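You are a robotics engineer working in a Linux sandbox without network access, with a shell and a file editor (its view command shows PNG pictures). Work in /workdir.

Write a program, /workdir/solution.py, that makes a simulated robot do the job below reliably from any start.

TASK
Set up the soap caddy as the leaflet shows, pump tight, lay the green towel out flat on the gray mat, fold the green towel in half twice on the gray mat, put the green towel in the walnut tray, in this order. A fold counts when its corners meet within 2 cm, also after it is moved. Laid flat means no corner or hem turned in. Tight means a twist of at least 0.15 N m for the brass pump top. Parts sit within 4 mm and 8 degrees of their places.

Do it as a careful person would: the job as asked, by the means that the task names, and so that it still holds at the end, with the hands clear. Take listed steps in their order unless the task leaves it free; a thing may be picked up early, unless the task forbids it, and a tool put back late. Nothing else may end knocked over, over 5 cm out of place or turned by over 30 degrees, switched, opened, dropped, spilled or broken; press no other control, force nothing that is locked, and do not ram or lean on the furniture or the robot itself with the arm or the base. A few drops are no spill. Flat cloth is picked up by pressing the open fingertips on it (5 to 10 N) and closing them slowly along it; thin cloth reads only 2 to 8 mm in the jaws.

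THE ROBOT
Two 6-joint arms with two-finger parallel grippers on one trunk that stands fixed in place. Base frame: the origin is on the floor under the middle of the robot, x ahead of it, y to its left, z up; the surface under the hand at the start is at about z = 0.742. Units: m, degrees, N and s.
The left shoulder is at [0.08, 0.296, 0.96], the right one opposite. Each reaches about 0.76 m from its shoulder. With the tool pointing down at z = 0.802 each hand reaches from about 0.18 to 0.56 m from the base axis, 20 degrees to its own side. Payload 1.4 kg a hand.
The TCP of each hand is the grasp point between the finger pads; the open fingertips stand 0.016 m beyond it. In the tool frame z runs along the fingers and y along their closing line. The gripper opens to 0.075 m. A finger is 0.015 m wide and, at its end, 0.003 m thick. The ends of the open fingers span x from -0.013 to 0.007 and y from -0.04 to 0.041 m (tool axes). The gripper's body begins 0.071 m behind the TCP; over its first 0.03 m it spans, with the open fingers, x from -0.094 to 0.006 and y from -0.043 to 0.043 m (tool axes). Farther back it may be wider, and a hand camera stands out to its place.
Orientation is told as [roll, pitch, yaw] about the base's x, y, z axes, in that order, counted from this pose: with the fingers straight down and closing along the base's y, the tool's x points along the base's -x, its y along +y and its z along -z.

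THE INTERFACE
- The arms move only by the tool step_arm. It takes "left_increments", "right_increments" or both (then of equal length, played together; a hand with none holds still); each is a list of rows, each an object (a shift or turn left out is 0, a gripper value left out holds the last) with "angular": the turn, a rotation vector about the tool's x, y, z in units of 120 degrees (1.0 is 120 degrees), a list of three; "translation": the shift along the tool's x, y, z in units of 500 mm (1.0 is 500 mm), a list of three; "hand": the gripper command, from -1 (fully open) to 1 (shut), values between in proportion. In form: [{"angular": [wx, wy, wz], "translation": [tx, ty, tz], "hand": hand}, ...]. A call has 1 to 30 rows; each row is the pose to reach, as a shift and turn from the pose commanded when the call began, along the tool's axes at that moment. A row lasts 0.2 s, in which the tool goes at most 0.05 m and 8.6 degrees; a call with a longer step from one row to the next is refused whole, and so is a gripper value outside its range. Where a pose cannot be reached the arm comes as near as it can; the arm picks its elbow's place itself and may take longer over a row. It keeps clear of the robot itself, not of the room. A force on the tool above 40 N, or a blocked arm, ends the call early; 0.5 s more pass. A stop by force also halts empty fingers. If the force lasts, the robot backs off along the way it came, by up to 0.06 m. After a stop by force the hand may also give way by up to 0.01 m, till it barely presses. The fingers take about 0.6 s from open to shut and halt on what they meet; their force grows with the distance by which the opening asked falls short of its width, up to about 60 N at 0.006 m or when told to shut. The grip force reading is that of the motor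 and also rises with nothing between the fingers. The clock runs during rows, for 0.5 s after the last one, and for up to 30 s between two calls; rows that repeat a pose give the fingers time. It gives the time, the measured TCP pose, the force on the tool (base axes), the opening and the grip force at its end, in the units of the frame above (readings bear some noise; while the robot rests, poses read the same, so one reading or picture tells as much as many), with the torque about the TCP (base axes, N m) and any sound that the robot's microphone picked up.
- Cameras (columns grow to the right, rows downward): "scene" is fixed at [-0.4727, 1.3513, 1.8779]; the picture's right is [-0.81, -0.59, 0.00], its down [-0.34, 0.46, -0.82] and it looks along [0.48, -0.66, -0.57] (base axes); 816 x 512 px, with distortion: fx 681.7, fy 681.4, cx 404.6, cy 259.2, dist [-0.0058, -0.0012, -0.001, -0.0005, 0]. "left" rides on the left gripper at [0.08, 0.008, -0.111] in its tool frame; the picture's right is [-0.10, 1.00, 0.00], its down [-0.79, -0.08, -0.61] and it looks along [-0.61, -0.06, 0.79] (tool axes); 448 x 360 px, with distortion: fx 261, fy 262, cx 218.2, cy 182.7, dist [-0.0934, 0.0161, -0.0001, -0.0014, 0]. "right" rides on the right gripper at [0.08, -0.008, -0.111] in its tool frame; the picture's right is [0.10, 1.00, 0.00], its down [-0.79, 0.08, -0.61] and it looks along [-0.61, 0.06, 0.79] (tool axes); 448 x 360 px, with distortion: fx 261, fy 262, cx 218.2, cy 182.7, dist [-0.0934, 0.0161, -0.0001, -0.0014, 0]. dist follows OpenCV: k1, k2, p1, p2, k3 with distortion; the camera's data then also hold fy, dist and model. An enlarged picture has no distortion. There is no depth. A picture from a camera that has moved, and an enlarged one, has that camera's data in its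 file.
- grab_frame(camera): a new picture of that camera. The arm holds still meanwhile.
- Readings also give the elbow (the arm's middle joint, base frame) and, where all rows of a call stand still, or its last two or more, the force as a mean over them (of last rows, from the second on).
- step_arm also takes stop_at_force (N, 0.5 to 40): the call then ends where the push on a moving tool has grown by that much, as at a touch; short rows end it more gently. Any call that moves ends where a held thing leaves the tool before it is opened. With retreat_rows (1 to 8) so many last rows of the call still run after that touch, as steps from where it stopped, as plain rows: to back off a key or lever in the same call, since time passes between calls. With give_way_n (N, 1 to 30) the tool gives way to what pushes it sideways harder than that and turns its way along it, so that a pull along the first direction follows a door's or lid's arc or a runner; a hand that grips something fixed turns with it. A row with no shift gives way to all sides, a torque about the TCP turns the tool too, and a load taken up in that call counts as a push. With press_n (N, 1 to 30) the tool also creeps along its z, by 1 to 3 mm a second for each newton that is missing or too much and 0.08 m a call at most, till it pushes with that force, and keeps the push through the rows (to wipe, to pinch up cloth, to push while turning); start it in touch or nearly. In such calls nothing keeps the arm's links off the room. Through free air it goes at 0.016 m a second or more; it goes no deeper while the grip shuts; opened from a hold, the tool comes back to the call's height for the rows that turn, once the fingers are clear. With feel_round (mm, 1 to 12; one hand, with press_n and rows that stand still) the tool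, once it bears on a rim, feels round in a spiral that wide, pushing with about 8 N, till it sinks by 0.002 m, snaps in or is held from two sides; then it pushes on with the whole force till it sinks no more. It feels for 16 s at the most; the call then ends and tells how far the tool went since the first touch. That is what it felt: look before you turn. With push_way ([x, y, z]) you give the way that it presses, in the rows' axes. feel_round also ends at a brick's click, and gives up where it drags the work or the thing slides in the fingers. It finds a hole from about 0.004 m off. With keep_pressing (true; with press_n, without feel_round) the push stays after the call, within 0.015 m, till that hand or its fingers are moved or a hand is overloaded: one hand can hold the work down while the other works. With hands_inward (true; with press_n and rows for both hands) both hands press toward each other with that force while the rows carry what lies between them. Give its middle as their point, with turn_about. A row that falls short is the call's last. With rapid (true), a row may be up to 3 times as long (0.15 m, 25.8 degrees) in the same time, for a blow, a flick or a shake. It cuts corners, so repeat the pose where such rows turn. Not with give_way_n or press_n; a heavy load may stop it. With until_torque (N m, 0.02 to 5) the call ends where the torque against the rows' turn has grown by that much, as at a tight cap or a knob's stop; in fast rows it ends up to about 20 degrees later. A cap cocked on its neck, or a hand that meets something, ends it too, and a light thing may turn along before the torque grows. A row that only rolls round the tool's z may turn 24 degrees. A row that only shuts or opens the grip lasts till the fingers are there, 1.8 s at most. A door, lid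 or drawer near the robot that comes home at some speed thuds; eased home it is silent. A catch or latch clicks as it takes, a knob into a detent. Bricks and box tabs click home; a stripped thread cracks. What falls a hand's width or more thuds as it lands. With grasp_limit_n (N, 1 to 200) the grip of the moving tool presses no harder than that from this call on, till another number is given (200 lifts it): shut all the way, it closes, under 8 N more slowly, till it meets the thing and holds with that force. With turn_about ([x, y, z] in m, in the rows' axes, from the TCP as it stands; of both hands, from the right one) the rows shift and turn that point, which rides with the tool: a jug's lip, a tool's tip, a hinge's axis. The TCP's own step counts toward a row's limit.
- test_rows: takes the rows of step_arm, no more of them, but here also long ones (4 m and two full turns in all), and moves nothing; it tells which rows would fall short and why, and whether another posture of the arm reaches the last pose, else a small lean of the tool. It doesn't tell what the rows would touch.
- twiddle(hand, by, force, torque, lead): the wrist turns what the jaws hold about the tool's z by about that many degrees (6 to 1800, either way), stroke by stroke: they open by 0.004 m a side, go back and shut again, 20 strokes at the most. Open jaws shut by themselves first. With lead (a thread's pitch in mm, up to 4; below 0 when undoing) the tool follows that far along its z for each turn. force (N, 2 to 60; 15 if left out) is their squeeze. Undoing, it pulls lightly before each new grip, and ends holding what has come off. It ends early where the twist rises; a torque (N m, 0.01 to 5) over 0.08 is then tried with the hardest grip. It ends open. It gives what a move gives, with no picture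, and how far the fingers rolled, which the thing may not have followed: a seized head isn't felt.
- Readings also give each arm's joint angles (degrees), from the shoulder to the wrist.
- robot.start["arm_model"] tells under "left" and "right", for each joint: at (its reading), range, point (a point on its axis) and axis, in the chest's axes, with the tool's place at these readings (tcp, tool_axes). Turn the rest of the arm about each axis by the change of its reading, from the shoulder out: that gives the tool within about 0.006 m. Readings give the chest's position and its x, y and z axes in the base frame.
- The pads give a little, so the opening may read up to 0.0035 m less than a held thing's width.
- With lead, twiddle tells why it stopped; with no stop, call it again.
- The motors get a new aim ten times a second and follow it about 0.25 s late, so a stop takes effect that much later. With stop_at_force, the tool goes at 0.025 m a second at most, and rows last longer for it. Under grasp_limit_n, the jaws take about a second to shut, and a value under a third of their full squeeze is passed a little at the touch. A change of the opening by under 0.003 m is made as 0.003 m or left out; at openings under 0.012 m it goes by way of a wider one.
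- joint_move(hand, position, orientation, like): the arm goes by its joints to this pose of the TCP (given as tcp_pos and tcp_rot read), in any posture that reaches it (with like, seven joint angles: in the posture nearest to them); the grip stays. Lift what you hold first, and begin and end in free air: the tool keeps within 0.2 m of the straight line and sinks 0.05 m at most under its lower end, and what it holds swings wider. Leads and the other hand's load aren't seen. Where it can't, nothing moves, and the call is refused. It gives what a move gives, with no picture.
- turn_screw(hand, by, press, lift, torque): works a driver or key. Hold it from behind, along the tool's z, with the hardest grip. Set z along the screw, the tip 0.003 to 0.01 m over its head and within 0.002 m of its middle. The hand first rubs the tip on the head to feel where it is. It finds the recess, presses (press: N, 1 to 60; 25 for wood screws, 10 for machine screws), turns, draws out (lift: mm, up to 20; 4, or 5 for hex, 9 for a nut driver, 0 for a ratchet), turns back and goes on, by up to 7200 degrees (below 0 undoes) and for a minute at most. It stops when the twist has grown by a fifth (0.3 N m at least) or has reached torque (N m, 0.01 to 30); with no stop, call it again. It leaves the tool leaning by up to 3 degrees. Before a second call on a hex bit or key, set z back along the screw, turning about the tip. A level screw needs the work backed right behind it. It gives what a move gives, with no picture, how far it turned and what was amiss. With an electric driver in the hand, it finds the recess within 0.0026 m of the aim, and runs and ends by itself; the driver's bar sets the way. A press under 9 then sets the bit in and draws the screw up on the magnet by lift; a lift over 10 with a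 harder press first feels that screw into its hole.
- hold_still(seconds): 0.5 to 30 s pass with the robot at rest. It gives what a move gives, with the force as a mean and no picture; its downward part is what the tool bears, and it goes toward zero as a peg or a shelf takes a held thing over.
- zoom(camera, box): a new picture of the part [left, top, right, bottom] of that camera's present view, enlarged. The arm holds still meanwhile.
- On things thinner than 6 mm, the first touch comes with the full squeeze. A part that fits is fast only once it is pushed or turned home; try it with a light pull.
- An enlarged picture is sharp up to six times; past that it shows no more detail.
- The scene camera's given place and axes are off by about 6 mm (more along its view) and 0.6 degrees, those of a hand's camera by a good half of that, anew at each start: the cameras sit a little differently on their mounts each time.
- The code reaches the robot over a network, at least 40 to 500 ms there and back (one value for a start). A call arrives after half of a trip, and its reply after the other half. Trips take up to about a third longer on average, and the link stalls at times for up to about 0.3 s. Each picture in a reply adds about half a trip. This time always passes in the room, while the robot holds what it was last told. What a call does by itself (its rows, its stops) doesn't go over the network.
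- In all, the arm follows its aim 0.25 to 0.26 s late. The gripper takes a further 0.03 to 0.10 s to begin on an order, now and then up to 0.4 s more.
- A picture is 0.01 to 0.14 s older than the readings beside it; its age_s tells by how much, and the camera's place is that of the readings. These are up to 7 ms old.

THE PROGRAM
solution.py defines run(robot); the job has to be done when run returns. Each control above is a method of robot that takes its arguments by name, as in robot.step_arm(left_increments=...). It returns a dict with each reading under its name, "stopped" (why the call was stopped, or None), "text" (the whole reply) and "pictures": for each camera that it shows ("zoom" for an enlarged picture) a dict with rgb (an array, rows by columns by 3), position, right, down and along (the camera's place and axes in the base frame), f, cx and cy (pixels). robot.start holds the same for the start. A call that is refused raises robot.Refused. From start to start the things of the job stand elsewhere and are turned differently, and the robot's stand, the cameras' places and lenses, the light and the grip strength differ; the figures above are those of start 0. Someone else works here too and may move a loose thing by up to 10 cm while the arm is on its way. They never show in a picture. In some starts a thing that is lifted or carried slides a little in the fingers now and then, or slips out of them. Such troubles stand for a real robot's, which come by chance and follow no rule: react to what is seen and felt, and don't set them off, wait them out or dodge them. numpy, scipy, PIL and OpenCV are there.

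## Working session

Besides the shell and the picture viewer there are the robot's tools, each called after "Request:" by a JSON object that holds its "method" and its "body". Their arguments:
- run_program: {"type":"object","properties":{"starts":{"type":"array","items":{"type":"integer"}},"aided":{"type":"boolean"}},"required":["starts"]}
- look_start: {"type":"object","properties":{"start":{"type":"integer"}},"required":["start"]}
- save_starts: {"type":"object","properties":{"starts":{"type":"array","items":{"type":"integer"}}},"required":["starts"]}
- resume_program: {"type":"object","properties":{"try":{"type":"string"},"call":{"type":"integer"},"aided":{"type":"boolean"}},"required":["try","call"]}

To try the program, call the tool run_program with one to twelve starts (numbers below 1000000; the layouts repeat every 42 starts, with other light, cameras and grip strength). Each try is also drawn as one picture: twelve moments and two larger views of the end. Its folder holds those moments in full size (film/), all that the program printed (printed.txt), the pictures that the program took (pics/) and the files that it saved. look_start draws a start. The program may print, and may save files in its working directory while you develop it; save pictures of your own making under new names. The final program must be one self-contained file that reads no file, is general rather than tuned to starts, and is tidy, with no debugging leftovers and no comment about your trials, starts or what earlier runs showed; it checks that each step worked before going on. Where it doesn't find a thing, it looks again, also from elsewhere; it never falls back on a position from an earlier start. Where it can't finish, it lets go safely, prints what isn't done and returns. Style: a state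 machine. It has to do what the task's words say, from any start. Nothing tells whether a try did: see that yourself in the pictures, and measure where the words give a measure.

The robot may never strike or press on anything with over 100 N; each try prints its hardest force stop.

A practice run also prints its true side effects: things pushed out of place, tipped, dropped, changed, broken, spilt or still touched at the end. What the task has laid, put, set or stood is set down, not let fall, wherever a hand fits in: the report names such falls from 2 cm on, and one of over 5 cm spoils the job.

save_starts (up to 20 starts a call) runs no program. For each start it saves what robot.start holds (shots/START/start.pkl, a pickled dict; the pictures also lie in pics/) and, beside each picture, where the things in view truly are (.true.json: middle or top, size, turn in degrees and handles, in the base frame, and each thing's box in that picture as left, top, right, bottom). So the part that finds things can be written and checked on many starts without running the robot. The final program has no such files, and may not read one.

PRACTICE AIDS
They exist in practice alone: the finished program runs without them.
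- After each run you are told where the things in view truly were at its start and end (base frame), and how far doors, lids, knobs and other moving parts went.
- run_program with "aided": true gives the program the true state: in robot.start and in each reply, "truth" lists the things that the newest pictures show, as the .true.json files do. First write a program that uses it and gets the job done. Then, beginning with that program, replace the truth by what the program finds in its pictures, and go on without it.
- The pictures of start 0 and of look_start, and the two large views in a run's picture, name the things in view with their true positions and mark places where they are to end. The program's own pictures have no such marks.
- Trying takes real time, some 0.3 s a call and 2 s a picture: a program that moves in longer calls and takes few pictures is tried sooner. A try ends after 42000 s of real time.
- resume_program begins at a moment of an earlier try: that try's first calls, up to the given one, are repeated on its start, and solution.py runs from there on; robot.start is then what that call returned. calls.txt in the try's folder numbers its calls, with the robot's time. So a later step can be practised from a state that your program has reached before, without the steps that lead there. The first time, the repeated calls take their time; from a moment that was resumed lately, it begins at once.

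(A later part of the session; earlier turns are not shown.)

```bash
cd /workdir/dev; cat src/50_scout.py src/90_job.py
```

```text
# ---------------------------------------------------------------- finding things

RINGS = ((0.2, 0.98, 0), (0.3, 1.04, 12), (0.35, 1.09, 30))
SWINGS = {'left': ((-40, 15, 70), (55, 20, -20), (-25, 5, 35)), 'right': ((-40, 5), (5, -25, -55), (-50, -15))}
PARTS = ('bottle', 'candle', 'stand', 'dish', 'soap', 'pump')
ROOM_TO_THE_RIGHT = 0.59
TABLE_AREA = ((0.12, -0.75), (0.9, 0.85))
TIPPINGS = [0 * UP, *heading(np.arange(8) * np.pi / 4) * 11 * DEG, *heading(np.arange(12) * np.pi / 6) * 22 * DEG]
TILES = np.stack(grid(np.arange(0.3, 0.8, 0.15), np.arange(-0.6, 0.7, 0.15), [TABLE]), -1)


def glimpse(views, thing):
    """Finds a large thing roughly, in single pictures of an arm that is not calibrated yet."""
    tries = []
    for view in views:
        middles = TILES[norm(TILES - view.on_level([224, 70], TABLE)) < 0.2]
        tries.append(scan([view], thing, middles, np.arange(0, 360, 10) * DEG, ROBOT_BODY))
    thing.pose, score = ranked(tries)[0]
    if score < 0.35:
        raise Setback(f'the {thing.name} was not found')


class Scout:
    """Finds the things with the hands' cameras, and calibrates the arms on them."""

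    def __init__(self, body):
        self.body, self.things = body, body.things
        self.scenery = list(body.things.values())

    def sweep(self, arm):
        """Views of all of the table on the arm's side."""
        views = []
        for ring, swings in zip(RINGS, SWINGS[arm.side]):
            for swing in swings:
                self.body.travel(arm, self.body.posture(arm, swing, *ring))
                views.append(self.body.picture(arm))
        return views

    def circle(self, arm, thing, distances, slant, width=None):
        """Views of a thing from different sides."""
        views, target = [], thing.centre()
        for distance in distances:
            self.body.aim(arm, target, distance, views, slant, thing)
            views.append(self.body.picture(arm, *((target, width) if width else ())))
        return views

    def find(self, views, thing, tumbled=False):
        """Sets the pose of a thing from these views, or clears it; gives the evidence."""
        solids = self.body.solids(thing) + ROBOT_BODY
        stand, caddy, bottle = (self.things[name] for name in ('stand', 'caddy', 'bottle'))
        if np.ptp(thing.points) > 0.15:
            tries = [scan(views, thing, TILES, np.arange(-28, 29, 7) * DEG, solids)]
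        else:
            tries = [seek(views, thing, self.scenery, TABLE_AREA, TABLE, tumbled)]
        if tumbled and thing.name in PARTS and caddy.pose is not None:
            area = caddy.pose[:2, 3] + [[-0.09], [0.09]]
            tries.append(seek(views, thing, self.scenery, area, TABLE + CADDY_HEIGHT, tumbled))
        holders = (stand, STAND_HEIGHT), (bottle, THREAD_START), (bottle, THREAD_END)
        for holder, height in holders if thing.name == 'pump' else ():
            if holder.pose is not None:
                poses = holder.pose @ shift(height * UP) @ turn('z', np.arange(0, 360, 10) * DEG)
                tries.append(best_pose(views, thing, poses, solids, 0.03, 0.003))
        pose, score = ranked(tries)[0]
        thing.pose = pose if score > 0.15 else None
        return score

    def survey_left(self):
        """Calibrates the left arm on the caddy and finds what stands around it."""
        arm, caddy = self.body.left, self.things['caddy']
        self.body.park(self.body.right)
        views = self.sweep(arm)
        glimpse(views[:6], caddy)
        views += self.circle(arm, caddy, [0.3, 0.22] * 4, 25 * DEG)
        calibrate(arm.rig, views, [caddy], [caddy])
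        for name in ('leaflet', 'mat'):
            self.find(views[:9], self.things[name])
        for name in PARTS:
            self.find(views, self.things[name])
        loose = {thing: usual_freedom(thing) for thing in self.scenery if thing.pose is not None}
        Fit(views, loose, (), self.scenery, [arm.rig]).run((6, 3, 2))
        del self.body.unseen['table']
        if self.things['leaflet'].pose is not None:
            del self.body.unseen['ahead']

    def survey_right(self):
        """Calibrates the right arm on the mat and the tray."""
        body, mat, tray = self.body, self.things['mat'], self.things['tray']
        body.unseen['table'] = OVER_THE_TABLE
        body.park(body.left)
        views = self.sweep(body.right)
        glimpse(views[:4], tray)
        views += self.circle(body.right, tray, [0.32, 0.25] * 3, 25 * DEG)
        calibrate(body.right.rig, views, [mat, tray], [tray])
        body.unseen['right'] = Solid(shift([0.5, mat.pose[1, 3] - ROOM_TO_THE_RIGHT - 0.5, 1]), (2, 1, 2))
        del body.unseen['table']

    def find_spout(self, views, span=180):
        pump = self.things['pump']
        spout = Thing('spout', pump.colour, pump.pieces[3:5], [])
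        poses = pump.pose @ turn('z', np.arange(-span, span + 1, 4) * DEG)
        lowest = apply(poses, spout.points)[..., 2].min(1)
        poses = poses[lowest >= min(TABLE - 0.003, lowest.max())]
        pose, score = best_pose(views, spout, poses, self.body.solids(pump) + pump.solids()[:2], 0, 1)
        if score > 0.2:
            pump.pose = pose

    def find_wick(self, arm, views):
        """Turns the candle's pose over if the end that shows best belies it: only the top has the wick."""
        candle, views = self.things['candle'], list(views)
        for _ in range(4):
            facing = [unit(view.eye - candle.centre()) @ candle.pose[:3, 2] for view in views]
            best = np.abs(facing).argmax()
            if abs(facing[best]) > 0.5:
                break
            self.body.aim(arm, candle.centre(), 0.21, views[2:], 55 * DEG, candle)
            views.append(self.body.picture(arm, candle.centre(), 0.14))
        end = apply(candle.pose, ball(0.003) * np.linspace(0, 1, 8)[:, None, None] + 2 * candle.middle * (facing[best] > 0))
        redness = sample(views[best].hue[..., 0], views[best].project(end))
        print(' wick', facing[best], np.median(redness) - redness.min())  # DEV
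        if (np.median(redness) - redness.min() > 0.14) != (facing[best] > 0):
            candle.pose = candle.pose @ shift(2 * candle.middle) @ turn('x', np.pi)

    def refit(self, views, thing, pose, freedom, reaches):
        """Fits a thing in these views, starting from a pose; gives its new pose and the evidence."""
        before, thing.pose = thing.pose, pose
        caddy = self.things['caddy']
        anchors = [caddy] if thing.base else []
        Fit(views, {thing: freedom}, anchors, self.scenery, known_cameras=len(views) == 1).run(reaches)
        if thing.name == 'pump' and thing is not self.body.left.held:
            self.find_spout(views)
        pose, thing.pose = thing.pose, before
        return pose, evidence(views, thing, pose, self.body.solids(thing))[0]

    def confirm(self, views, thing):
        """Fits a thing anew, from two views on also tipped; tells whether it is still about where it was."""
        solids = self.body.solids(thing)
        shifted = best_pose(views, thing, [thing.pose], solids, 0.006, 0.001)[0]
        pose, score = self.refit(views, thing, shifted, usual_freedom(thing), (6, 3, 2))
        print('confirm', thing.name, round(score, 2), end=' ')  # DEV
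        if len(views) > 1:
            poses = [nudged(thing.pose, rise * UP, tip) for tip in TIPPINGS for rise in (0, 0.005, 0.01)]
            start = pose if score > 0.6 else best_pose(views, thing, poses, solids, 0.012, 0.002)[0]
            tipped, better = self.refit(views, thing, start, ANY_WAY, (10, 6, 3, 2))
            print(round(better, 2), np.concatenate(between(pose, tipped))[2:5] * 1e3, end=' ')  # DEV
            is_propped = gap(apply(tipped, thing.points), 0.0, solids) < 0.006
            if better > score + 0.07 and (is_propped or norm(between(pose, tipped)[1]) < 3 * DEG or thing.name == 'pump'):
                pose, score = tipped, better
        print(np.concatenate(between(thing.pose, pose))[[0, 1, 2, 5]] * 1e3)  # DEV
        if score >= 0.3:
            thing.pose = pose
        return score >= 0.3

    def is_gone(self, views, thing):
        """Whether these views show the thing's place, and show it empty."""
        solids = self.body.solids(thing) + ROBOT_BODY
        shown = [view for view in views if norm(view.eye - thing.centre()) < 0.45
                 and view.share_of(thing, solids) > 0.6]
        return bool(shown) and best_pose(shown, thing, [thing.pose], solids, 0.004, 0.001)[1] < 0.25

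    def search(self, arm, thing, views):
        """Finds a thing that is not where it was: in these views, else from higher up, else all over the table."""
        self.body.unseen['table'] = OVER_THE_TABLE
        last = np.append((arm.pose() if thing.pose is None else thing.pose)[:2, 3], TABLE + 0.03)
        thing.pose, views = None, list(views)
        self.follow_bases()
        for distance in (0.3, 0.36):
            self.body.aim(arm, last, distance, views[-1:])
            views.append(self.body.picture(arm))
        if self.find(views, thing, tumbled=True) < 0.4:
            views += self.sweep(arm)
            if self.find(views, thing, tumbled=True) < 0.2:
                raise Setback(f'the {thing.name} was not found')
        self.follow_bases()
        del self.body.unseen['table']

    def follow_bases(self):
        for thing in self.scenery:
            if thing.base:
                thing.pose = None if thing.base.pose is None else thing.base.pose @ thing.pose_on_base

    def refresh_caddy(self, views):
        """Fits the caddy anew, which the work on it may have shifted, and takes its parts along."""
        caddy = self.things['caddy']
        before = caddy.pose  # DEV
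        Fit(views, {caddy: STEADY}, (), self.scenery).run((8, 4, 2))
        print('caddy', round(evidence(views, caddy, caddy.pose, self.body.solids(caddy))[0], 2), np.concatenate(between(before, caddy.pose))[[0, 1, 5]] * 1e3, end=' ')  # DEV
        self.follow_bases()

    def doubtful_parts(self, arm):
        """The names of the seated parts that a look at the whole caddy does not bear out."""
        views = self.circle(arm, self.things['caddy'], (0.27, 0.27), 25 * DEG, 0.24)
        self.refresh_caddy(views)
        scores = {name: best_pose(views, part, [part.pose], self.body.solids(part), 0.002, 0.001)[1]
                  for name, part in self.things.items() if part.base}
        print('check', {name: round(score, 2) for name, score in scores.items()})  # DEV
        return [name for name, score in scores.items() if score < 0.3]

    def inspect(self, arm, thing):
        """Looks closely at a part from two sides, and checks that what stands around it is still there."""
        views = []
        self.follow_bases()
        for _ in range(4):
            if thing.pose is None:
                self.search(arm, thing, views)
            views, closer = [], []
            for _ in range(2):
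                self.body.aim(arm, thing.centre(), 0.21, views, 20 * DEG, thing)
                views.append(self.body.picture(arm))
                closer.append(self.body.picture(arm, thing.centre(), 0.14))
            around = [self.things[name] for name in ('caddy',) + PARTS if name != thing.name]
            gone = [other for other in around if not other.base and (other.pose is None or self.is_gone(views, other))]
            for lost in gone:
                print('lost', lost.name)  # DEV
                self.search(arm, lost, views)
            if thing.base:
                self.refresh_caddy(views + closer)
            if self.confirm(closer, thing):
                return self.find_wick(arm, closer) if thing.name == 'candle' else None
            print('lost', thing.name)  # DEV
            thing.base = None
            self.search(arm, thing, views)
        raise Setback(f'the {thing.name} could not be made out')


# ---------------------------------------------------------------- the job

class Job:
    """The state machine. Each state does its step, checks it, and gives the next state.

    The steps with the towel are checked by the state that looks at it. A setback leads through the
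    states that free the hands back to the step, which is tried a limited number of times.
    """
    LOOK = 'look at the towel'
    GOALS = ('bottle in its pocket', 'pump on and tight', 'candle in its pocket', 'dish in its pocket',
             'soap in the dish', 'towel flat on the mat', 'first fold', 'second fold', 'towel in the tray')
    CADDY_TRIES, TOWEL_TRIES = 5, 36

    def __init__(self, robot):
        self.body = Body(robot)
        self.scout = Scout(self.body)
        self.fitter = Fitter(self.body, self.scout)
        self.laundry = Laundry(self.body, self.scout)
        self.troubles = (Setback, robot.Refused)
        self.reached, self.resume = 0, None
        self.towel, self.lays, self.folds, self.carries = None, [], 0, 0
        self.caddy_states = {
            'find the things': self.find_things,
            'seat the bottle': lambda: self.seat('bottle', 1, 'seat the pump'),
            'seat the pump': lambda: self.seat('pump', 1, 'tighten the pump'),
            'tighten the pump': self.tighten_pump,
            'seat the candle': lambda: self.seat('candle', 3, 'seat the dish'),
            'seat the dish': lambda: self.seat('dish', 4, 'seat the soap'),
            'seat the soap': lambda: self.seat('soap', 4, 'check the caddy'),
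            'check the caddy': self.check_caddy,
            'find the tray': self.find_tray,
        }
        self.towel_states = {
            self.LOOK: self.look_at_towel,
            'shake the towel out': self.shake_out,
            'open the towel': self.open_out,
            'lay the towel flat': self.lay_flat,
            'fold the towel': self.fold,
            'put the towel in the tray': self.stow,
        }
        self.hand_states = {'set down': self.set_down, 'let go': self.let_go, 'withdraw': self.withdraw}

    def find_things(self):
        self.scout.survey_left()
        return 'seat the bottle'

    def seat(self, name, reached, following):
        if name == 'bottle':
            self.fitter.clear_the_way()
        self.fitter.place(name)
        self.reached = reached
        return following

    def tighten_pump(self):
        if not self.fitter.tighten():
            return 'seat the bottle'
        self.reached = 2
        return 'seat the candle'

    def check_caddy(self):
        """Looks whether all parts still sit in their places; goes back to the first that does not."""
        doubtful = self.scout.doubtful_parts(self.body.left)
        for name in [name for name in SEATS if name in doubtful]:
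            if not self.fitter.is_seated(name):
                self.reached = list(SEATS).index(name)
                return f'seat the {name}'
        self.reached = 5
        return 'find the tray'

    def find_tray(self):
        self.scout.survey_right()
        return self.LOOK

    def look_at_towel(self):
        """Checks the last step with the towel and chooses the one that it needs next."""
        towel = self.towel = self.laundry.locate(2 ** self.folds)
        note(self.laundry, 'look f%d a%.2f %s mis %.0f over %.0f c%d' % (self.folds, towel.share(self.folds), (towel.size * 1e3).round(), towel.misfit(self.folds) * 1e3, towel.overhang(self.laundry.mat.pose, MAT_SIZE) * 1e3, towel.creases()), 2)  # DEV
        in_place = self.carries < 3 if self.carries else self.laundry.lies_well(towel)
        if towel.is_neat(self.folds) and in_place:
            self.reached = 6 + self.folds
            return 'fold the towel' if self.folds < 2 else 'put the towel in the tray'
        self.reached = 5
        if not self.folds and towel.share() > 0.68 and len(self.lays) < 6:
            return 'lay the towel flat'
        if not self.folds and towel.share() > 0.4 and np.ptp(towel.outline[:, 1]) > 0.36 and not self.lays:
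            return 'open the towel'
        return 'shake the towel out'

    def shake_out(self):
        self.lays, self.folds, self.carries = [], 0, 0
        self.laundry.shake_out(self.towel)
        return self.LOOK

    def open_out(self):
        self.lays.append(1)
        self.laundry.lay_out(self.towel.upper_edge(), 1)
        return self.LOOK

    def lay_flat(self):
        """Lays the towel anew by its far edge; where that edge needs to hang free, once by the near one."""
        far, near = (norm(left[0] - right[0]) for left, right in map(self.towel.edge, (1, -1)))
        backward_helps = far < min(near - 0.015, 0.325) or self.lays[-3:] == [1, 1, 1]
        self.lays.append(-1 if backward_helps and self.lays[-1:] != [-1] else 1)
        self.laundry.lay_out(self.towel.edge(self.lays[-1]), self.lays[-1])
        return self.LOOK

    def fold(self):
        (self.laundry.fold_across if self.folds else self.laundry.fold_lengthwise)(self.towel)
        self.folds += 1
        return self.LOOK

    def stow(self):
        self.carries += 1
        self.laundry.stow(self.towel)
        towel = self.laundry.look_in_tray()
        note(self.laundry, 'tray a%.2f %s mis %.0f over %.0f at %s' % (towel.share(2), (towel.size * 1e3).round(), towel.misfit(2) * 1e3, towel.overhang(self.laundry.tray.pose, TRAY_SIZE) * 1e3, ((towel.middle - self.laundry.tray.centre())[:2] * 1e3).round()), 2)  # DEV
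        if not towel.is_neat(2) or towel.overhang(self.laundry.tray.pose, TRAY_SIZE) > 0.004:
            return self.LOOK
        self.reached = len(self.GOALS)
        return 'withdraw'

    def set_down(self):
        """Puts down on the mat what the hands still hold."""
        body = self.body
        if self.towel:
            self.laundry.put_down()
        elif body.left.held and body.left.width > 0.012:
            body.rise(body.left)
            self.fitter.set_aside()
        return 'let go'

    def let_go(self):
        """Opens the jaws and lifts them clear; a part that they still hold is let straight down first."""
        body = self.body
        for arm in (body.left, body.right):
            if arm.held and arm.width > 0.012:
                body.glide(arm, raised(arm.pose(), TABLE - arm.held.foot()), pace=0.005, stop_at_force=12)
            if arm.held:
                arm.held.pose, arm.held = None, None
            if not arm.opening:
                body.set_jaws([arm], min(OPEN, arm.width + 0.012))
            if arm.pose()[2, 3] < TABLE + 0.15:
                body.rise(arm, 0.08)
        return self.resume

    def withdraw(self):
        for arm in (self.body.right, self.body.left):
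            self.body.park(arm)

    def after_setback(self, state):
        if state in self.hand_states:
            return {'set down': 'let go', 'let go': self.resume, 'withdraw': None}[state]
        self.resume = state if state in self.caddy_states else self.LOOK
        return 'set down'

    def run(self, state='find the things'):
        states, tries = {**self.caddy_states, **self.towel_states, **self.hand_states}, Counter()
        while state:
            tries[state] += state not in self.hand_states
            if tries[state] > (self.CADDY_TRIES if state in self.caddy_states else self.TOWEL_TRIES):
                state = 'withdraw'
            try:
                checkpoint(self.body, state, lays=self.lays, folds=self.folds)  # DEV
                state = states[state]()
            except self.troubles as trouble:
                print(f'Setback in "{state}": {trouble}')
                state = self.after_setback(state)
        missing = self.GOALS[self.reached:]
        print('Not done: ' + ', '.join(missing) if missing else 'All done')


def run(robot):
    Job(robot).run()
```

```bash
cd /workdir/dev; cat src/60_parts.py
```

```text
# ---------------------------------------------------------------- handling the parts

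PAD = np.array([-0.001, 0.0, 0.009])
IDLE_TORQUE, TIGHT = 0.1, 0.295
SPOUT = np.array([[0.018, 0, 0.04], [0.024, 0, 0.04], [0.03, 0, 0.04], [0.032, 0, 0.035]])
HOLDS = {'bottle': [(range(0, 360, 90), 0.050, (0.050, 0.062))],
         'candle': [(range(0, 360, 30), 0.042, (0.030, 0.040))],
         'dish': [((90, 270), 0.056, (0.015, 0.017, 0.019))],
         'soap': [((90, 270), 0.040, (0.018, 0.020, 0.022)), ((0, 180), 0.060, (0.018, 0.020, 0.022))],
         'pump': [(range(0, 360, 12), 0.030, (0.010, 0.014))]}
SEATS = {'bottle': ('caddy', BOTTLE_POCKET, 0.014, 90),
         'pump': ('bottle', (BOTTLE_HEIGHT + TUBE_LENGTH) * UP, BOTTLE_HEIGHT + TUBE_LENGTH - THREAD_START, 15),
         'candle': ('caddy', CANDLE_POCKET, 0.008, 30),
         'dish': ('caddy', DISH_POCKET, 0.006, 180),
         'soap': ('dish', 0.018 * UP, 0.010, 180)}


def spout_room(grips, widths):
    """How far the pump's spout stays from the fingers, for tool poses in the pump's frame."""
    x, y, z = np.moveaxis(apply(inverse(grips), SPOUT), -1, 0)
    inside = np.asarray(widths)[..., None] / 2 + 0.001 - np.abs(y)
    return np.max([x - 0.006, z - FINGERTIP, (z - x - 0.024) * 0.7, inside], 0).min(-1) - 0.003


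def shortfall(value, least, plenty):
    """A cost that is nothing at plenty, rises to 4 toward the least, and is endless below it."""
    return np.where(value < least, np.inf, 4 * np.clip((plenty - value) / (plenty - least), 0, 1) ** 2)


class Grips:
    """The ways to hold a part: tool poses in its own frame, widths between the jaws, and costs.

    The pump's collar can also be taken by its two ends, which serves to fetch it from a tight place.
    """

    def __init__(self, thing):
        kinds = []
        for yaws, width, heights in HOLDS[thing.name]:
            offsets = (0, -0.012, 0.012) if thing.name == 'dish' else (0,)
            yaw, tilt, height, offset = grid(np.array(yaws) * DEG, np.arange(-150, 151, 6) * DEG, heights, offsets)
            poses = hand_pose(np.stack([0 * offset, offset, height], -1), yaw, tilt) @ shift(-PAD)
            costs = (height - heights[0]) / np.ptp(heights) + 30 * np.abs(offset) + (width > 0.058)
            kinds.append((poses, np.full(len(poses), width), costs))
        if thing.name == 'pump':
            ends = np.array([hand_pose(0.01 * UP, np.arange(0, 360, 10) * DEG, 0, way * np.pi / 2) for way in (-1, 1)])
            kinds.append((np.vstack(ends) @ shift([0, 0, -FINGERTIP - 0.005]), np.full(72, 0.02), np.full(72, 2.0)))
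        self.poses, self.widths, self.costs = (np.concatenate(column) for column in zip(*kinds))
        if thing.name == 'pump':
            self.costs += shortfall(spout_room(self.poses, self.widths), 0.001, 0.008)


class Seat:
    """Where a part belongs in another thing: the poses that count, how deep it goes in, and how deep past a rim."""

    def __init__(self, things, name):
        base, mouth, self.depth, period = SEATS[name]
        self.part, self.base = things[name], things[base]
        self.rim = self.depth - TUBE_LENGTH * (name == 'pump')
        self.own_poses = shift(mouth - self.depth * UP) @ turn('z', np.arange(0, 360, period) * DEG)

    def poses(self):
        return self.base.pose @ self.own_poses

    def is_near(self):
        return self.part.pose is not None and norm(self.part.pose[:3, 3] - self.poses()[0, :3, 3]) < 0.015

    def is_entered(self):
        """Whether the part is the pump and has its tube in the bottle."""
        return self.rim < self.depth and self.is_near()

    def assume_filled(self, number):
        self.part.base, self.part.pose_on_base = self.base, self.own_poses[number]
        self.part.pose = self.poses()[number]

    def is_filled(self):
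        """Whether the part, as last seen, sits in its seat. If so it goes with its base from now on.

        A part that was felt to go all the way into a pocket cannot be far aside, whatever the pictures say.
        """
        part = self.part
        pose = min(self.poses(), key=lambda pose: norm(between(pose, part.pose)[1]))
        offset, vector = between(pose, part.pose)
        if part.name == 'pump':
            offset[2] -= np.clip(offset[2], THREAD_END - THREAD_START, 0)
        if part.name in ('pump', 'candle'):
            vector[2] = 0
        aside = 0.007 if part.base and part.name != 'pump' else 0.003
        filled = norm(offset[:2]) < aside and abs(offset[2]) < 0.003 and norm(vector) < 4 * DEG
        if part.base: print(' filled', filled, offset * 1e3, vector / DEG)  # DEV
        if filled and part.name != 'pump':
            part.pose = nudged(pose, np.clip(offset, -0.0005, 0.0005), np.clip(vector, -DEG, DEG) * UP)
        part.base, part.pose_on_base = self.base if filled else None, inverse(self.base.pose) @ part.pose
        return filled


class Fitter:
    """Takes up the parts with the left hand and puts them in their seats."""

    def __init__(self, body, scout):
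        self.body, self.scout, self.arm, self.things = body, scout, body.left, body.things

    def effort(self, thing, pose, grips):
        """For each grip, the cost of holding the thing so at this pose, and of coming down to it."""
        arm, costs = self.arm, np.full(len(grips.costs), np.inf)
        tools = pose @ grips.poses
        some = np.nonzero(np.isfinite(grips.costs) & (tools[:, 2, 2] < -0.15) & (np.abs(tools[:, 2, 1]) < 0.4))[0]
        joints = np.stack([arm.solve(raised(tools[some], height)) for height in (0, 0.025, 0.06)], 1)
        reach = shortfall(leeway(joints).min(1), 2 * DEG, 10 * DEG) / 2
        obstacles = self.body.obstacles(arm, thing)
        for width in np.unique(grips.widths):
            these = np.isfinite(reach) & (grips.widths[some] == width)
            room = arm.room(joints[these], obstacles, finger_points(width + 0.008)).min(1)
            slant = np.arccos(-tools[some[these], 2, 2].clip(-1, 1))
            costs[some[these]] = (reach[these] + shortfall(room, 0.0005, 0.008) + 0.6 * slant ** 2
                                  + 0.6 * joints[these, 0, 4] ** 2 + 0.1 * joints[these, 0, 5] ** 2)
        return costs

    def stopovers(self, thing):
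        """Poses on the mat in which a part can be put down, to be taken up with another grip."""
        attitude = turn('x', np.pi / 2 * (thing.pose[2, 2] < -0.5))
        if thing.name == 'pump':
            attitude = max((lying for lying, _ in attitudes(thing, True)), key=lambda a: a[2] @ thing.pose[2])
        spots = apply(self.things['mat'].pose, [(0, y, 0.03) for y in (0.07, -0.06)])
        spots[:, 0] += np.clip(0.36 - spots[:, 0], -0.08, 0.08)
        spot = spots[gap(spots[:, None], 0.0, self.body.solids(thing), 0.08).argmax()]
        return shift(spot * [1, 1, 0]) @ turn('z', np.arange(0, 360, 15) * DEG) @ thing.resting(attitude, MAT_TOP)

    def plan_stopover(self, thing, grips, setting):
        """The cost, the grip's number and the pose of the best stopover, given each grip's cost at the end."""
        taking, plans = grips.costs + self.effort(thing, thing.pose, grips), []
        for pose in self.stopovers(thing):
            there = self.effort(thing, pose, grips)
            plans.append(((taking + there).min() + (grips.costs + there + setting).min(), (taking + there).argmin(), pose))
        return min(plans, key=lambda plan: plan[0])

    def plan(self, seat):
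        """The grip, its width, the number of the seat's pose to use, and the pose of a stopover if one is needed."""
        thing, grips = seat.part, Grips(seat.part)
        taking = grips.costs + self.effort(thing, thing.pose, grips)
        setting = np.array([self.effort(thing, pose, grips) + seat.is_entered() * 9 * norm(between(pose, thing.pose)[1])
                            for pose in seat.poses()])
        number, grip = np.unravel_index((taking + setting).argmin(), setting.shape)
        cost, stopover = taking[grip] + setting[number, grip], None
        if not cost < taking.min() + setting.min() + 5:
            detour = self.plan_stopover(thing, grips, setting.min(0))
            if detour[0] + 1 < cost:
                cost, grip, stopover = detour
        if not np.isfinite(cost):
            raise Setback(f'no way to take the {thing.name}')
        print('plan', thing.name, round(cost, 1), round(taking[grip], 1), stopover is None)  # DEV
        return grips.poses[grip], grips.widths[grip], number, stopover

    def take(self, thing, grip, width, lift=0.03):
        body, arm = self.body, self.arm
        descent = arm.solve(raised(thing.pose @ grip, np.array([0.004, 0.025])))
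        rooms = {extra: arm.room(descent, body.obstacles(arm, thing), finger_points(width + extra)).min()
                 for extra in np.arange(0.008, min(0.031 if width > 0.025 else 0.011, OPEN - width), 0.002)}
        arm.opening = width + max(rooms, key=lambda extra: min(extra / 2, rooms[extra]) + extra / 100)
        body.travel(arm, raised(thing.pose @ grip, 0.06))
        for height in (0.035, 0.0):
            views = [body.picture(arm, thing.centre(), 0.16)]
            if not self.scout.confirm(views, thing) and self.scout.is_gone(views, thing):
                raise Setback(f'the {thing.name} has moved')
            goal = raised(thing.pose @ grip, height)
            if not body.glide(arm, goal, pace=0.01):
                raise Setback(f'the hand met something over the {thing.name}')
            body.settle(arm, goal, 0.001, 2)
        body.set_jaws([arm], 0.0, 45 if thing.name == 'pump' else 25)
        print(' grip', arm.width, end='')  # DEV
        if not -0.005 < arm.width - width < 0.003:
            raise Setback(f'the jaws missed the {thing.name}')
        for seat in (Seat(self.things, name) for name in SEATS):
            if seat.base is thing and seat.is_near():
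                seat.part.base, seat.part.pose_on_base = thing, inverse(thing.pose) @ seat.part.pose
                seat.part.pose = None
        arm.held, arm.grasp = thing, inverse(grip)
        arm.grasp[[0, 2], 3] += apply(inverse(arm.pose()), goal[:3, 3])[[0, 2]]
        body.rise(arm, lift)
        self.check_hold()

    def take_bearings(self, anchor):
        """Corrects where the hand is taken to be, by an anchor and the things that stand around it."""
        arm, view = self.arm, self.body.picture(self.arm)
        poses = {thing: thing.pose for thing in self.scout.scenery
                 if thing.pose is not None and thing not in (anchor, arm.held) and thing.name != 'leaflet'}
        loose = dict.fromkeys(poses, firmness([0.001, 0.001, 0.0001, 0.001, 0.001, 0.01]))
        if anchor.base:
            loose[anchor.base] = firmness([0.0002, 0.0002, 0.0001, 0.001, 0.001, 0.002])
        Fit([view], loose, [anchor], self.scout.scenery).run((6, 3, 2))
        for thing, pose in poses.items():
            thing.pose = pose
        arm.slack = view.slack
        arm.carry_along()
        print(' B', round(evidence([view], anchor, anchor.pose, self.body.solids(anchor))[0], 2), round(norm(arm.slack) * 1e3), end='')  # DEV

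    def check_hold(self):
        """Looks how the part sits in the jaws, in which it may have slid."""
        arm, thing = self.arm, self.arm.held
        if arm.width < 0.012:
            self.body.lose(arm)
        view, solids = self.body.picture(arm, thing.centre(), 0.13), self.body.solids(thing)
        spread = inverse(firmness([0.0004, 0.0002, 0.0004, 0.003, 0.01, 0.003], view.tool[:3, :3]))
        if thing.name == 'pump':
            spread[3:, 3:] += np.outer(thing.pose[:3, 2], thing.pose[:3, 2]) * 0.05 ** 2
            self.scout.find_spout([view], 16)
        pose, score = self.scout.refit([view], thing, thing.pose, inverse(spread), (7, 4, 2))
        if score < 0.5:
            pad = view.tool @ shift(PAD)
            poses = pad @ turn('y', np.arange(-40, 41, 4) * DEG) @ inverse(pad) @ thing.pose
            slid = best_pose([view], thing, poses, solids, 0.024, 0.0015, view.tool[:3, (0, 2)].T)[0]
            slid, better = self.scout.refit([view], thing, slid, inverse(spread) / 10, (7, 4, 2))
            if better > score + 0.15:
                print(' SLID', round(score, 2), end='')  # DEV
                pose, score = slid, better
        print(' H', round(score, 2), np.concatenate(between(arm.grasp, inverse(view.tool) @ pose))[[0, 2, 4]] * 1e3, end='')  # DEV
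        arm.grasp = inverse(view.tool) @ pose
        arm.carry_along()

    def bring(self, pose, settle=True):
        """Moves the held part straight to a pose, unless it has slid so far that the hand would not fit there."""
        arm, tool = self.arm, pose @ inverse(self.arm.grasp)
        room = arm.room(arm.solve(tool), self.body.obstacles(arm), finger_points(arm.width))
        print(' r%.0f' % (room * 1e3), end='')  # DEV
        if room < (-0.002 if settle else -0.007):
            raise Setback(f'the {arm.held.name} has slid in the jaws')
        if not self.body.glide(arm, tool, pace=0.01 if settle else 0.004):
            raise Setback(f'the {arm.held.name} met something')
        if settle:
            self.body.settle(arm, tool)

    def insert(self, seat, goal):
        """Lowers the held part into its seat; where it stands on the rim, lifts it and tries a little aside."""
        arm, part = self.arm, seat.part
        if not seat.is_entered():
            self.body.travel(arm, raised(goal, seat.depth + 0.02) @ inverse(arm.grasp), pace=0.03)
            self.take_bearings(seat.base)
            self.check_hold()
            self.bring(raised(goal, seat.depth + 0.005))
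        heights = []
        for count in range(12):
            aside = shift(heading(2.4 * count) * 0.0005 * count ** 0.5) @ goal
            self.bring(raised(aside, seat.rim + 0.004))
            self.take_bearings(seat.base)
            self.check_hold()
            self.bring(raised(aside, seat.rim + 0.003))
            self.bring(raised(aside, -0.003), settle=False)
            heights.append(part.pose[2, 3] - goal[2, 3])
            print(' down', between(goal, part.pose)[0] * 1e3)  # DEV
            if heights[-1] < 0.4 * seat.rim - 0.001 or heights[-1] < np.median(heights) - 0.5 * seat.rim:
                return
        raise Setback(f'the {part.name} does not go in')

    def put_down(self, pose):
        arm, thing = self.arm, self.arm.held
        self.body.travel(arm, raised(pose, 0.025) @ inverse(arm.grasp), pace=0.03)
        self.check_hold()
        self.bring(raised(pose, -0.002), settle=False)
        self.let_go()
        thing.pose = pose

    def let_go(self):
        """Opens the jaws and lifts them; round an upright pump they open wide enough to pass its spout."""
        body, arm = self.body, self.arm
        wide = arm.held.name == 'pump' and arm.held.pose[2, 2] > 0.9
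        arm.held = None
        body.set_jaws([arm], OPEN if wide else min(OPEN, arm.width + 0.01))
        body.rise(arm)

    def set_aside(self):
        """Puts down on the mat what the hand still holds."""
        arm, poses = self.arm, self.stopovers(self.arm.held)
        grip = SimpleNamespace(poses=inverse(arm.grasp)[None], widths=np.array([arm.width]), costs=np.zeros(1))
        self.put_down(poses[np.argmin([self.effort(arm.held, pose, grip) for pose in poses])])

    def clear_the_way(self):
        """Fetches the pump to the mat first where the seated bottle would bar the way to it."""
        bottle, pump = self.things['bottle'], self.things['pump']
        if pump.pose is None or norm(pump.centre() - ARM_BASE['left']) > 0.6:
            self.scout.inspect(self.arm, pump)
            grips, costs = Grips(pump), []
            for bottle.pose in (Seat(self.things, 'bottle').poses()[0], bottle.pose):
                costs.append((grips.costs + self.effort(pump, pump.pose, grips)).min())
            if costs[0] > costs[1] + 2:
                _, grip, stopover = self.plan_stopover(pump, grips, 0.0)
                self.take(pump, grips.poses[grip], grips.widths[grip])
                self.put_down(stopover)

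    def is_seated(self, name):
        self.scout.inspect(self.arm, self.things[name])
        return Seat(self.things, name).is_filled()

    def place(self, name):
        """Puts a part in its seat, by way of a stopover if need be, until it is seen to sit there."""
        seat = Seat(self.things, name)
        for _ in range(5):
            if self.is_seated(name):
                return
            grip, width, number, stopover = self.plan(seat)
            self.take(seat.part, grip, width, 0.001 if seat.is_entered() else 0.03)
            if stopover is None:
                self.insert(seat, seat.poses()[number])
                self.let_go()
                seat.assume_filled(number)
            else:
                self.put_down(stopover)
        raise Setback(f'the {name} does not sit in its place')

    def plan_stroke(self):
        """Tool poses for the longest clockwise turn of the pump's collar, following the thread down."""
        arm, pump = self.arm, self.things['pump']
        axis = pump.pose[:3, 3]
        yaws, best = arm.outward(axis) + np.arange(126, -127, -3) * DEG, []
        for tilt in np.arange(8, 29, 4) * DEG:
            poses = hand_pose(axis + 0.012 * UP, yaws, tilt) @ shift(-PAD)
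            joints = np.array([arm.solve(poses), arm.solve(raised(poses, 0.048))])
            room = arm.room(joints, self.body.obstacles(arm, pump, pump.base), finger_points(0.05))
            free = (leeway(joints[0]) > DEG) & (leeway(joints[1], JOINT_RESERVE) > DEG) & (room > 0.008).all(0)
            for first in np.nonzero(spout_room(inverse(pump.pose) @ poses, 0.03) > 0.004)[0]:
                length = np.append(free[first:first + 66], False).argmin()
                if length > len(best) + 2:
                    best = poses[first:first + length]
        if len(best) < 10:
            raise Setback('no way to turn the pump')
        return raised(best, -np.arange(len(best)) * THREAD_PITCH * 3 / 360)

    def twist(self, stroke):
        """Turns the gripped pump along a stroke, in bits that shorten as it resists; tells whether it is tight."""
        body, arm, pump = self.body, self.arm, self.things['pump']
        torque = IDLE_TORQUE
        while len(stroke):
            bit, stroke = np.split(stroke, [int(np.clip(2 + (TIGHT - torque) / 0.028, 2, 9))])
            before = hand_yaw(arm)
            ran = body.follow({arm: bit}, twist=6 * DEG, until_torque=0.25)
            angle, torque = wrap(before - hand_yaw(arm)), body.reply['left_wrist_torque'][2]
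            pump.pose = nudged(pump.pose, -angle / (2 * np.pi) * THREAD_PITCH * UP, -angle * UP)
            pump.pose_on_base = inverse(pump.base.pose) @ pump.pose
            if torque > TIGHT or not ran:
                return torque > TIGHT or 'torque' in (body.reply['stopped'] or '')
        return False

    def poise_over_pump(self):
        """Brings the open hand over the pump; tells whether it shows in its place."""
        body, arm, pump = self.body, self.arm, self.things['pump']
        arm.opening = 0.046
        body.travel(arm, raised(self.plan_stroke()[0], 0.048))
        return self.scout.confirm([body.picture(arm, pump.centre(), 0.14)], pump)

    def stroke(self, squeeze):
        """Grips the pump from above and turns it, bearing on it lightly; tells whether it is tight."""
        body, arm, stroke = self.body, self.arm, self.plan_stroke()
        body.travel(arm, raised(stroke[0], 0.048), margin=0.005)
        body.glide(arm, stroke[0], pace=0.012)
        body.settle(arm, stroke[0], 0.001)
        body.set_jaws([arm], 0.0, squeeze)
        tight = self.twist(raised(stroke, -0.0015))
        body.set_jaws([arm], OPEN)
        body.rise(arm)
        return tight

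    def tighten(self):
        """Screws the pump down until it resists with the tight torque; tells whether it then sits low and straight."""
        for count in range(14):
            in_place = self.poise_over_pump()
            tight = in_place and self.stroke(38 if count < 9 else 48)
            if tight or not in_place or count % 7 == 6:
                if not self.is_seated('pump'):
                    return False
                print('height', self.things['pump'].pose_on_base[2, 3])  # DEV
                if tight and self.things['pump'].pose_on_base[2, 3] < THREAD_END + 0.003:
                    return True
        raise Setback('the pump is not tight')
```

```bash
cd /workdir/dev; cat c9.py; cat t_cal.py; cat c6.py
```

```text
from replay import *
from scipy.optimize import least_squares
M,mount,val=pickle.load(open(sys.argv[1],'rb'))
for m in M:
    loc=apply(inverse(m['cam']),m['P']); o=m['O']
    pull=np.hstack([o,-(o*loc[:,:2]).sum(-1,keepdims=True)/loc[:,2:]])*m['f']/loc[:,2:]
    J=np.hstack([pull,np.cross(loc,pull)]); C=np.linalg.inv(J.T@J/9)+np.diag([.0007]*3+[.002]*3)**2
    m['W']=np.linalg.cholesky(np.linalg.inv(C)).T; m['c']=loc.mean(0)
Q=np.array([m['q'] for m in M]); B=np.array([m['basis'] for m in M]); CAM=np.array([m['cam'] for m in M]); W=np.array([m['W'] for m in M])
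groups={'rig':Rig.SPREAD[:19],'base':np.full(3,.02),'links':Rig.SPREAD[22:24],'tool':Rig.SPREAD[24:],'dls':np.r_[.03,.03,.03,1,1],'rot':np.full(3,.03),'brot':np.full(3,.03),'it':np.ones(1),'at':np.ones(1),'wr':np.ones(1)}
def jac(q,back=0):
    fr=link_frames('left',q); P,A=joint_axes(fr); t=(fr[-1]@shift(WRIST_TO_TCP*(1-back)))[:,:3,3]
    return np.concatenate([np.cross(A,t[:,None]-P),A],-1).swapaxes(1,2),t
def model(p):
    v=p['rig']; q=Q+B@v[:13]
    if 'dls' in p:
        lam,w=.05*np.exp(p['dls'][3]),.3*np.exp(p['dls'][4]); w=np.r_[1,1,1,w,w,w]; dq=0
        for it in range(3 if 'it' in p else 1):
            J,t=jac(Q+p.get('it',0)*dq+p.get('at',0)*(q-Q),p.get('wr',0)); J=J*w[:,None]
            e=np.r_[p['dls'][:3],p.get('rot',np.zeros(3))]+0*q
            if 'brot' in p: e=e+np.hstack([np.cross(p['brot'],t-ARM_BASE['left']),p['brot']+0*t])
            dq=(J.swapaxes(1,2)@np.linalg.solve(J@J.swapaxes(1,2)+lam**2*np.eye(6),(e*w)[...,None]))[...,0]
        q=q+dq
    fr=link_frames('left',q)
    return shift(Rig.stretch(fr)@np.r_[p.get('base',np.zeros(3)),p.get('links',np.zeros(2)),p.get('tool',np.zeros(3))])@fr[-1]@shift(WRIST_TO_TCP)@mount@shift(v[13:16])@spin(v[16:19])
def res(p):
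    D=inverse(CAM)@model(p); return np.hstack([D[:,:3,3],Rotation.from_matrix(D[:,:3,:3]).as_rotvec()]),D
for use in sys.argv[2:]:
    use=['rig']+use.split(',')
    S=np.concatenate([groups[g] for g in use]); un=lambda x:dict(zip(use,np.split(x*S,np.cumsum([len(groups[g]) for g in use])[:-1])))
    r=least_squares(lambda x:np.r_[np.einsum('nij,nj->ni',W,res(un(x))[0]).ravel(),x],np.zeros(len(S))+.01)
    p=un(r.x); D=res(p)[1]; E=np.array([norm(apply(d,m['c'])-m['c'])*1e3 for d,m in zip(D,M)])
    print(use,round(r.cost),'rms %.2f max %.1f'%(np.sqrt((E**2).mean()),E.max()),'lam %.4f w %.3f'%(.05*np.exp(p['dls'][3]),.3*np.exp(p['dls'][4])) if 'dls' in p else '')
    print('   ',' '.join(g+str((p[g]*1e3).round().astype(int).tolist()).replace(' ','') for g in use))
def main(rec):
    j=Job(rec); j.scout.survey_left(); checkpoint(j.body,'survey'); b=j.body; a=b.left; R=np.random.default_rng(1)
    def go(q):
        try: b.travel(a,a.pose(np.array(q)*DEG)); b.picture(a)
        except Setback: pass
    base=np.array([13,45,51,72,4,105.])
    for k,vals in ((1,(53,45,37,29)),(5,(70,35,0,-35,-70,-105)),(4,(-30,-15,15,30)),(0,(0,25,38)),(3,(55,80)),(2,(44,60,70))):
        for v in vals: q=base.copy(); q[k]=v; go(q)
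    for n in ('caddy','candle','dish','caddy','stand','soap','bottle','caddy'):
        try: j.scout.circle(a,b.things[n],R.uniform(.22,.3,4),R.uniform(15,35)*DEG)
        except Setback: pass
from replay import *
rp=Replay(sys.argv[1]); rec=Rec(rp); j=Job(rec); j.scout.survey_left(); b=j.body; a=b.left
T=[t for t in b.things.values() if t.pose is not None]
V=rp.views; rig=a.rig
def totruth(names):
  for n in names:
    t=b.things[n]; g=true_of(rec,n); c=np.array(g.get('centre',g.get('top')))
    t.pose=nudged(t.pose,(c-t.centre())*[1,1,0],-UP*wrap(bearing(t.pose[:3,0])-g['yaw']*DEG,np.pi/2))
c0=b.things['caddy'].centre()
totruth(('mat','caddy','bottle','candle','dish','soap','stand'))
dc=b.things['caddy'].centre()-c0; rig.values[19:22]+=dc
F=[t for t in T if t.name not in('leaflet','pump')]
View.SLACK=np.full(6,.05); M=[]; prev=None
for n in sorted(rp.ims):
    r=rp.get(n); rec.keep('zoom',{},r); totruth(['bottle']); a.play=np.zeros(6)
    v=View(r['pictures']['zoom'],a,b.wood['left']); c1=v.camera
    ticks=np.arange(-10,11)*.002; off=np.stack(grid(ticks,ticks,[0]),-1)
    sc=sum(v.match(t,t.pose,off,b.solids(t))[0] for t in F); o=off[sc.argmax()]
    J=np.vstack([np.cross(v.axes,v.eye-v.pivots).T,v.axes.T]); v.slack=np.linalg.solve(J,np.r_[-o,0,0,0]); v.update()
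    Fit([v],{},F,j.scout.scenery).run((6,4,3,2))
    P,U,O=[],[],[]
    for t in F:
        p,u,ow,_=v.edge_marks(t,2,others(j.scout.scenery,t))
        if len(p)>5: P.append(apply(t.pose,p));U.append(u);O.append(ow)
    ev=[v.match(t,t.pose,np.zeros((1,3)),b.solids(t)) for t in F]; ev=sum(e[0] for e in ev)[0]/(15+sum(e[1] for e in ev)[0])
    if P and ev>.4:
        M.append(dict(n=n,q=v.joints,basis=v.basis,P=np.vstack(P),U=np.vstack(U),O=np.vstack(O),f=v.focal,m=v.middle,cam=v.camera))
        R=turn('z',-v.joints[0])[:3,:3]; d,w=between(c1,v.camera)
        if 35<n<80: print(n,(v.joints/DEG).round(),'d',(R@d*1e3).round(),'rot',(R@w*1e3).round(),'off',(R@o*1e3).round()[:2],round(ev,2),len(M[-1]['P']))
pickle.dump((M,rig.stated_mount,rig.values),open('c6.pkl','wb'))
```

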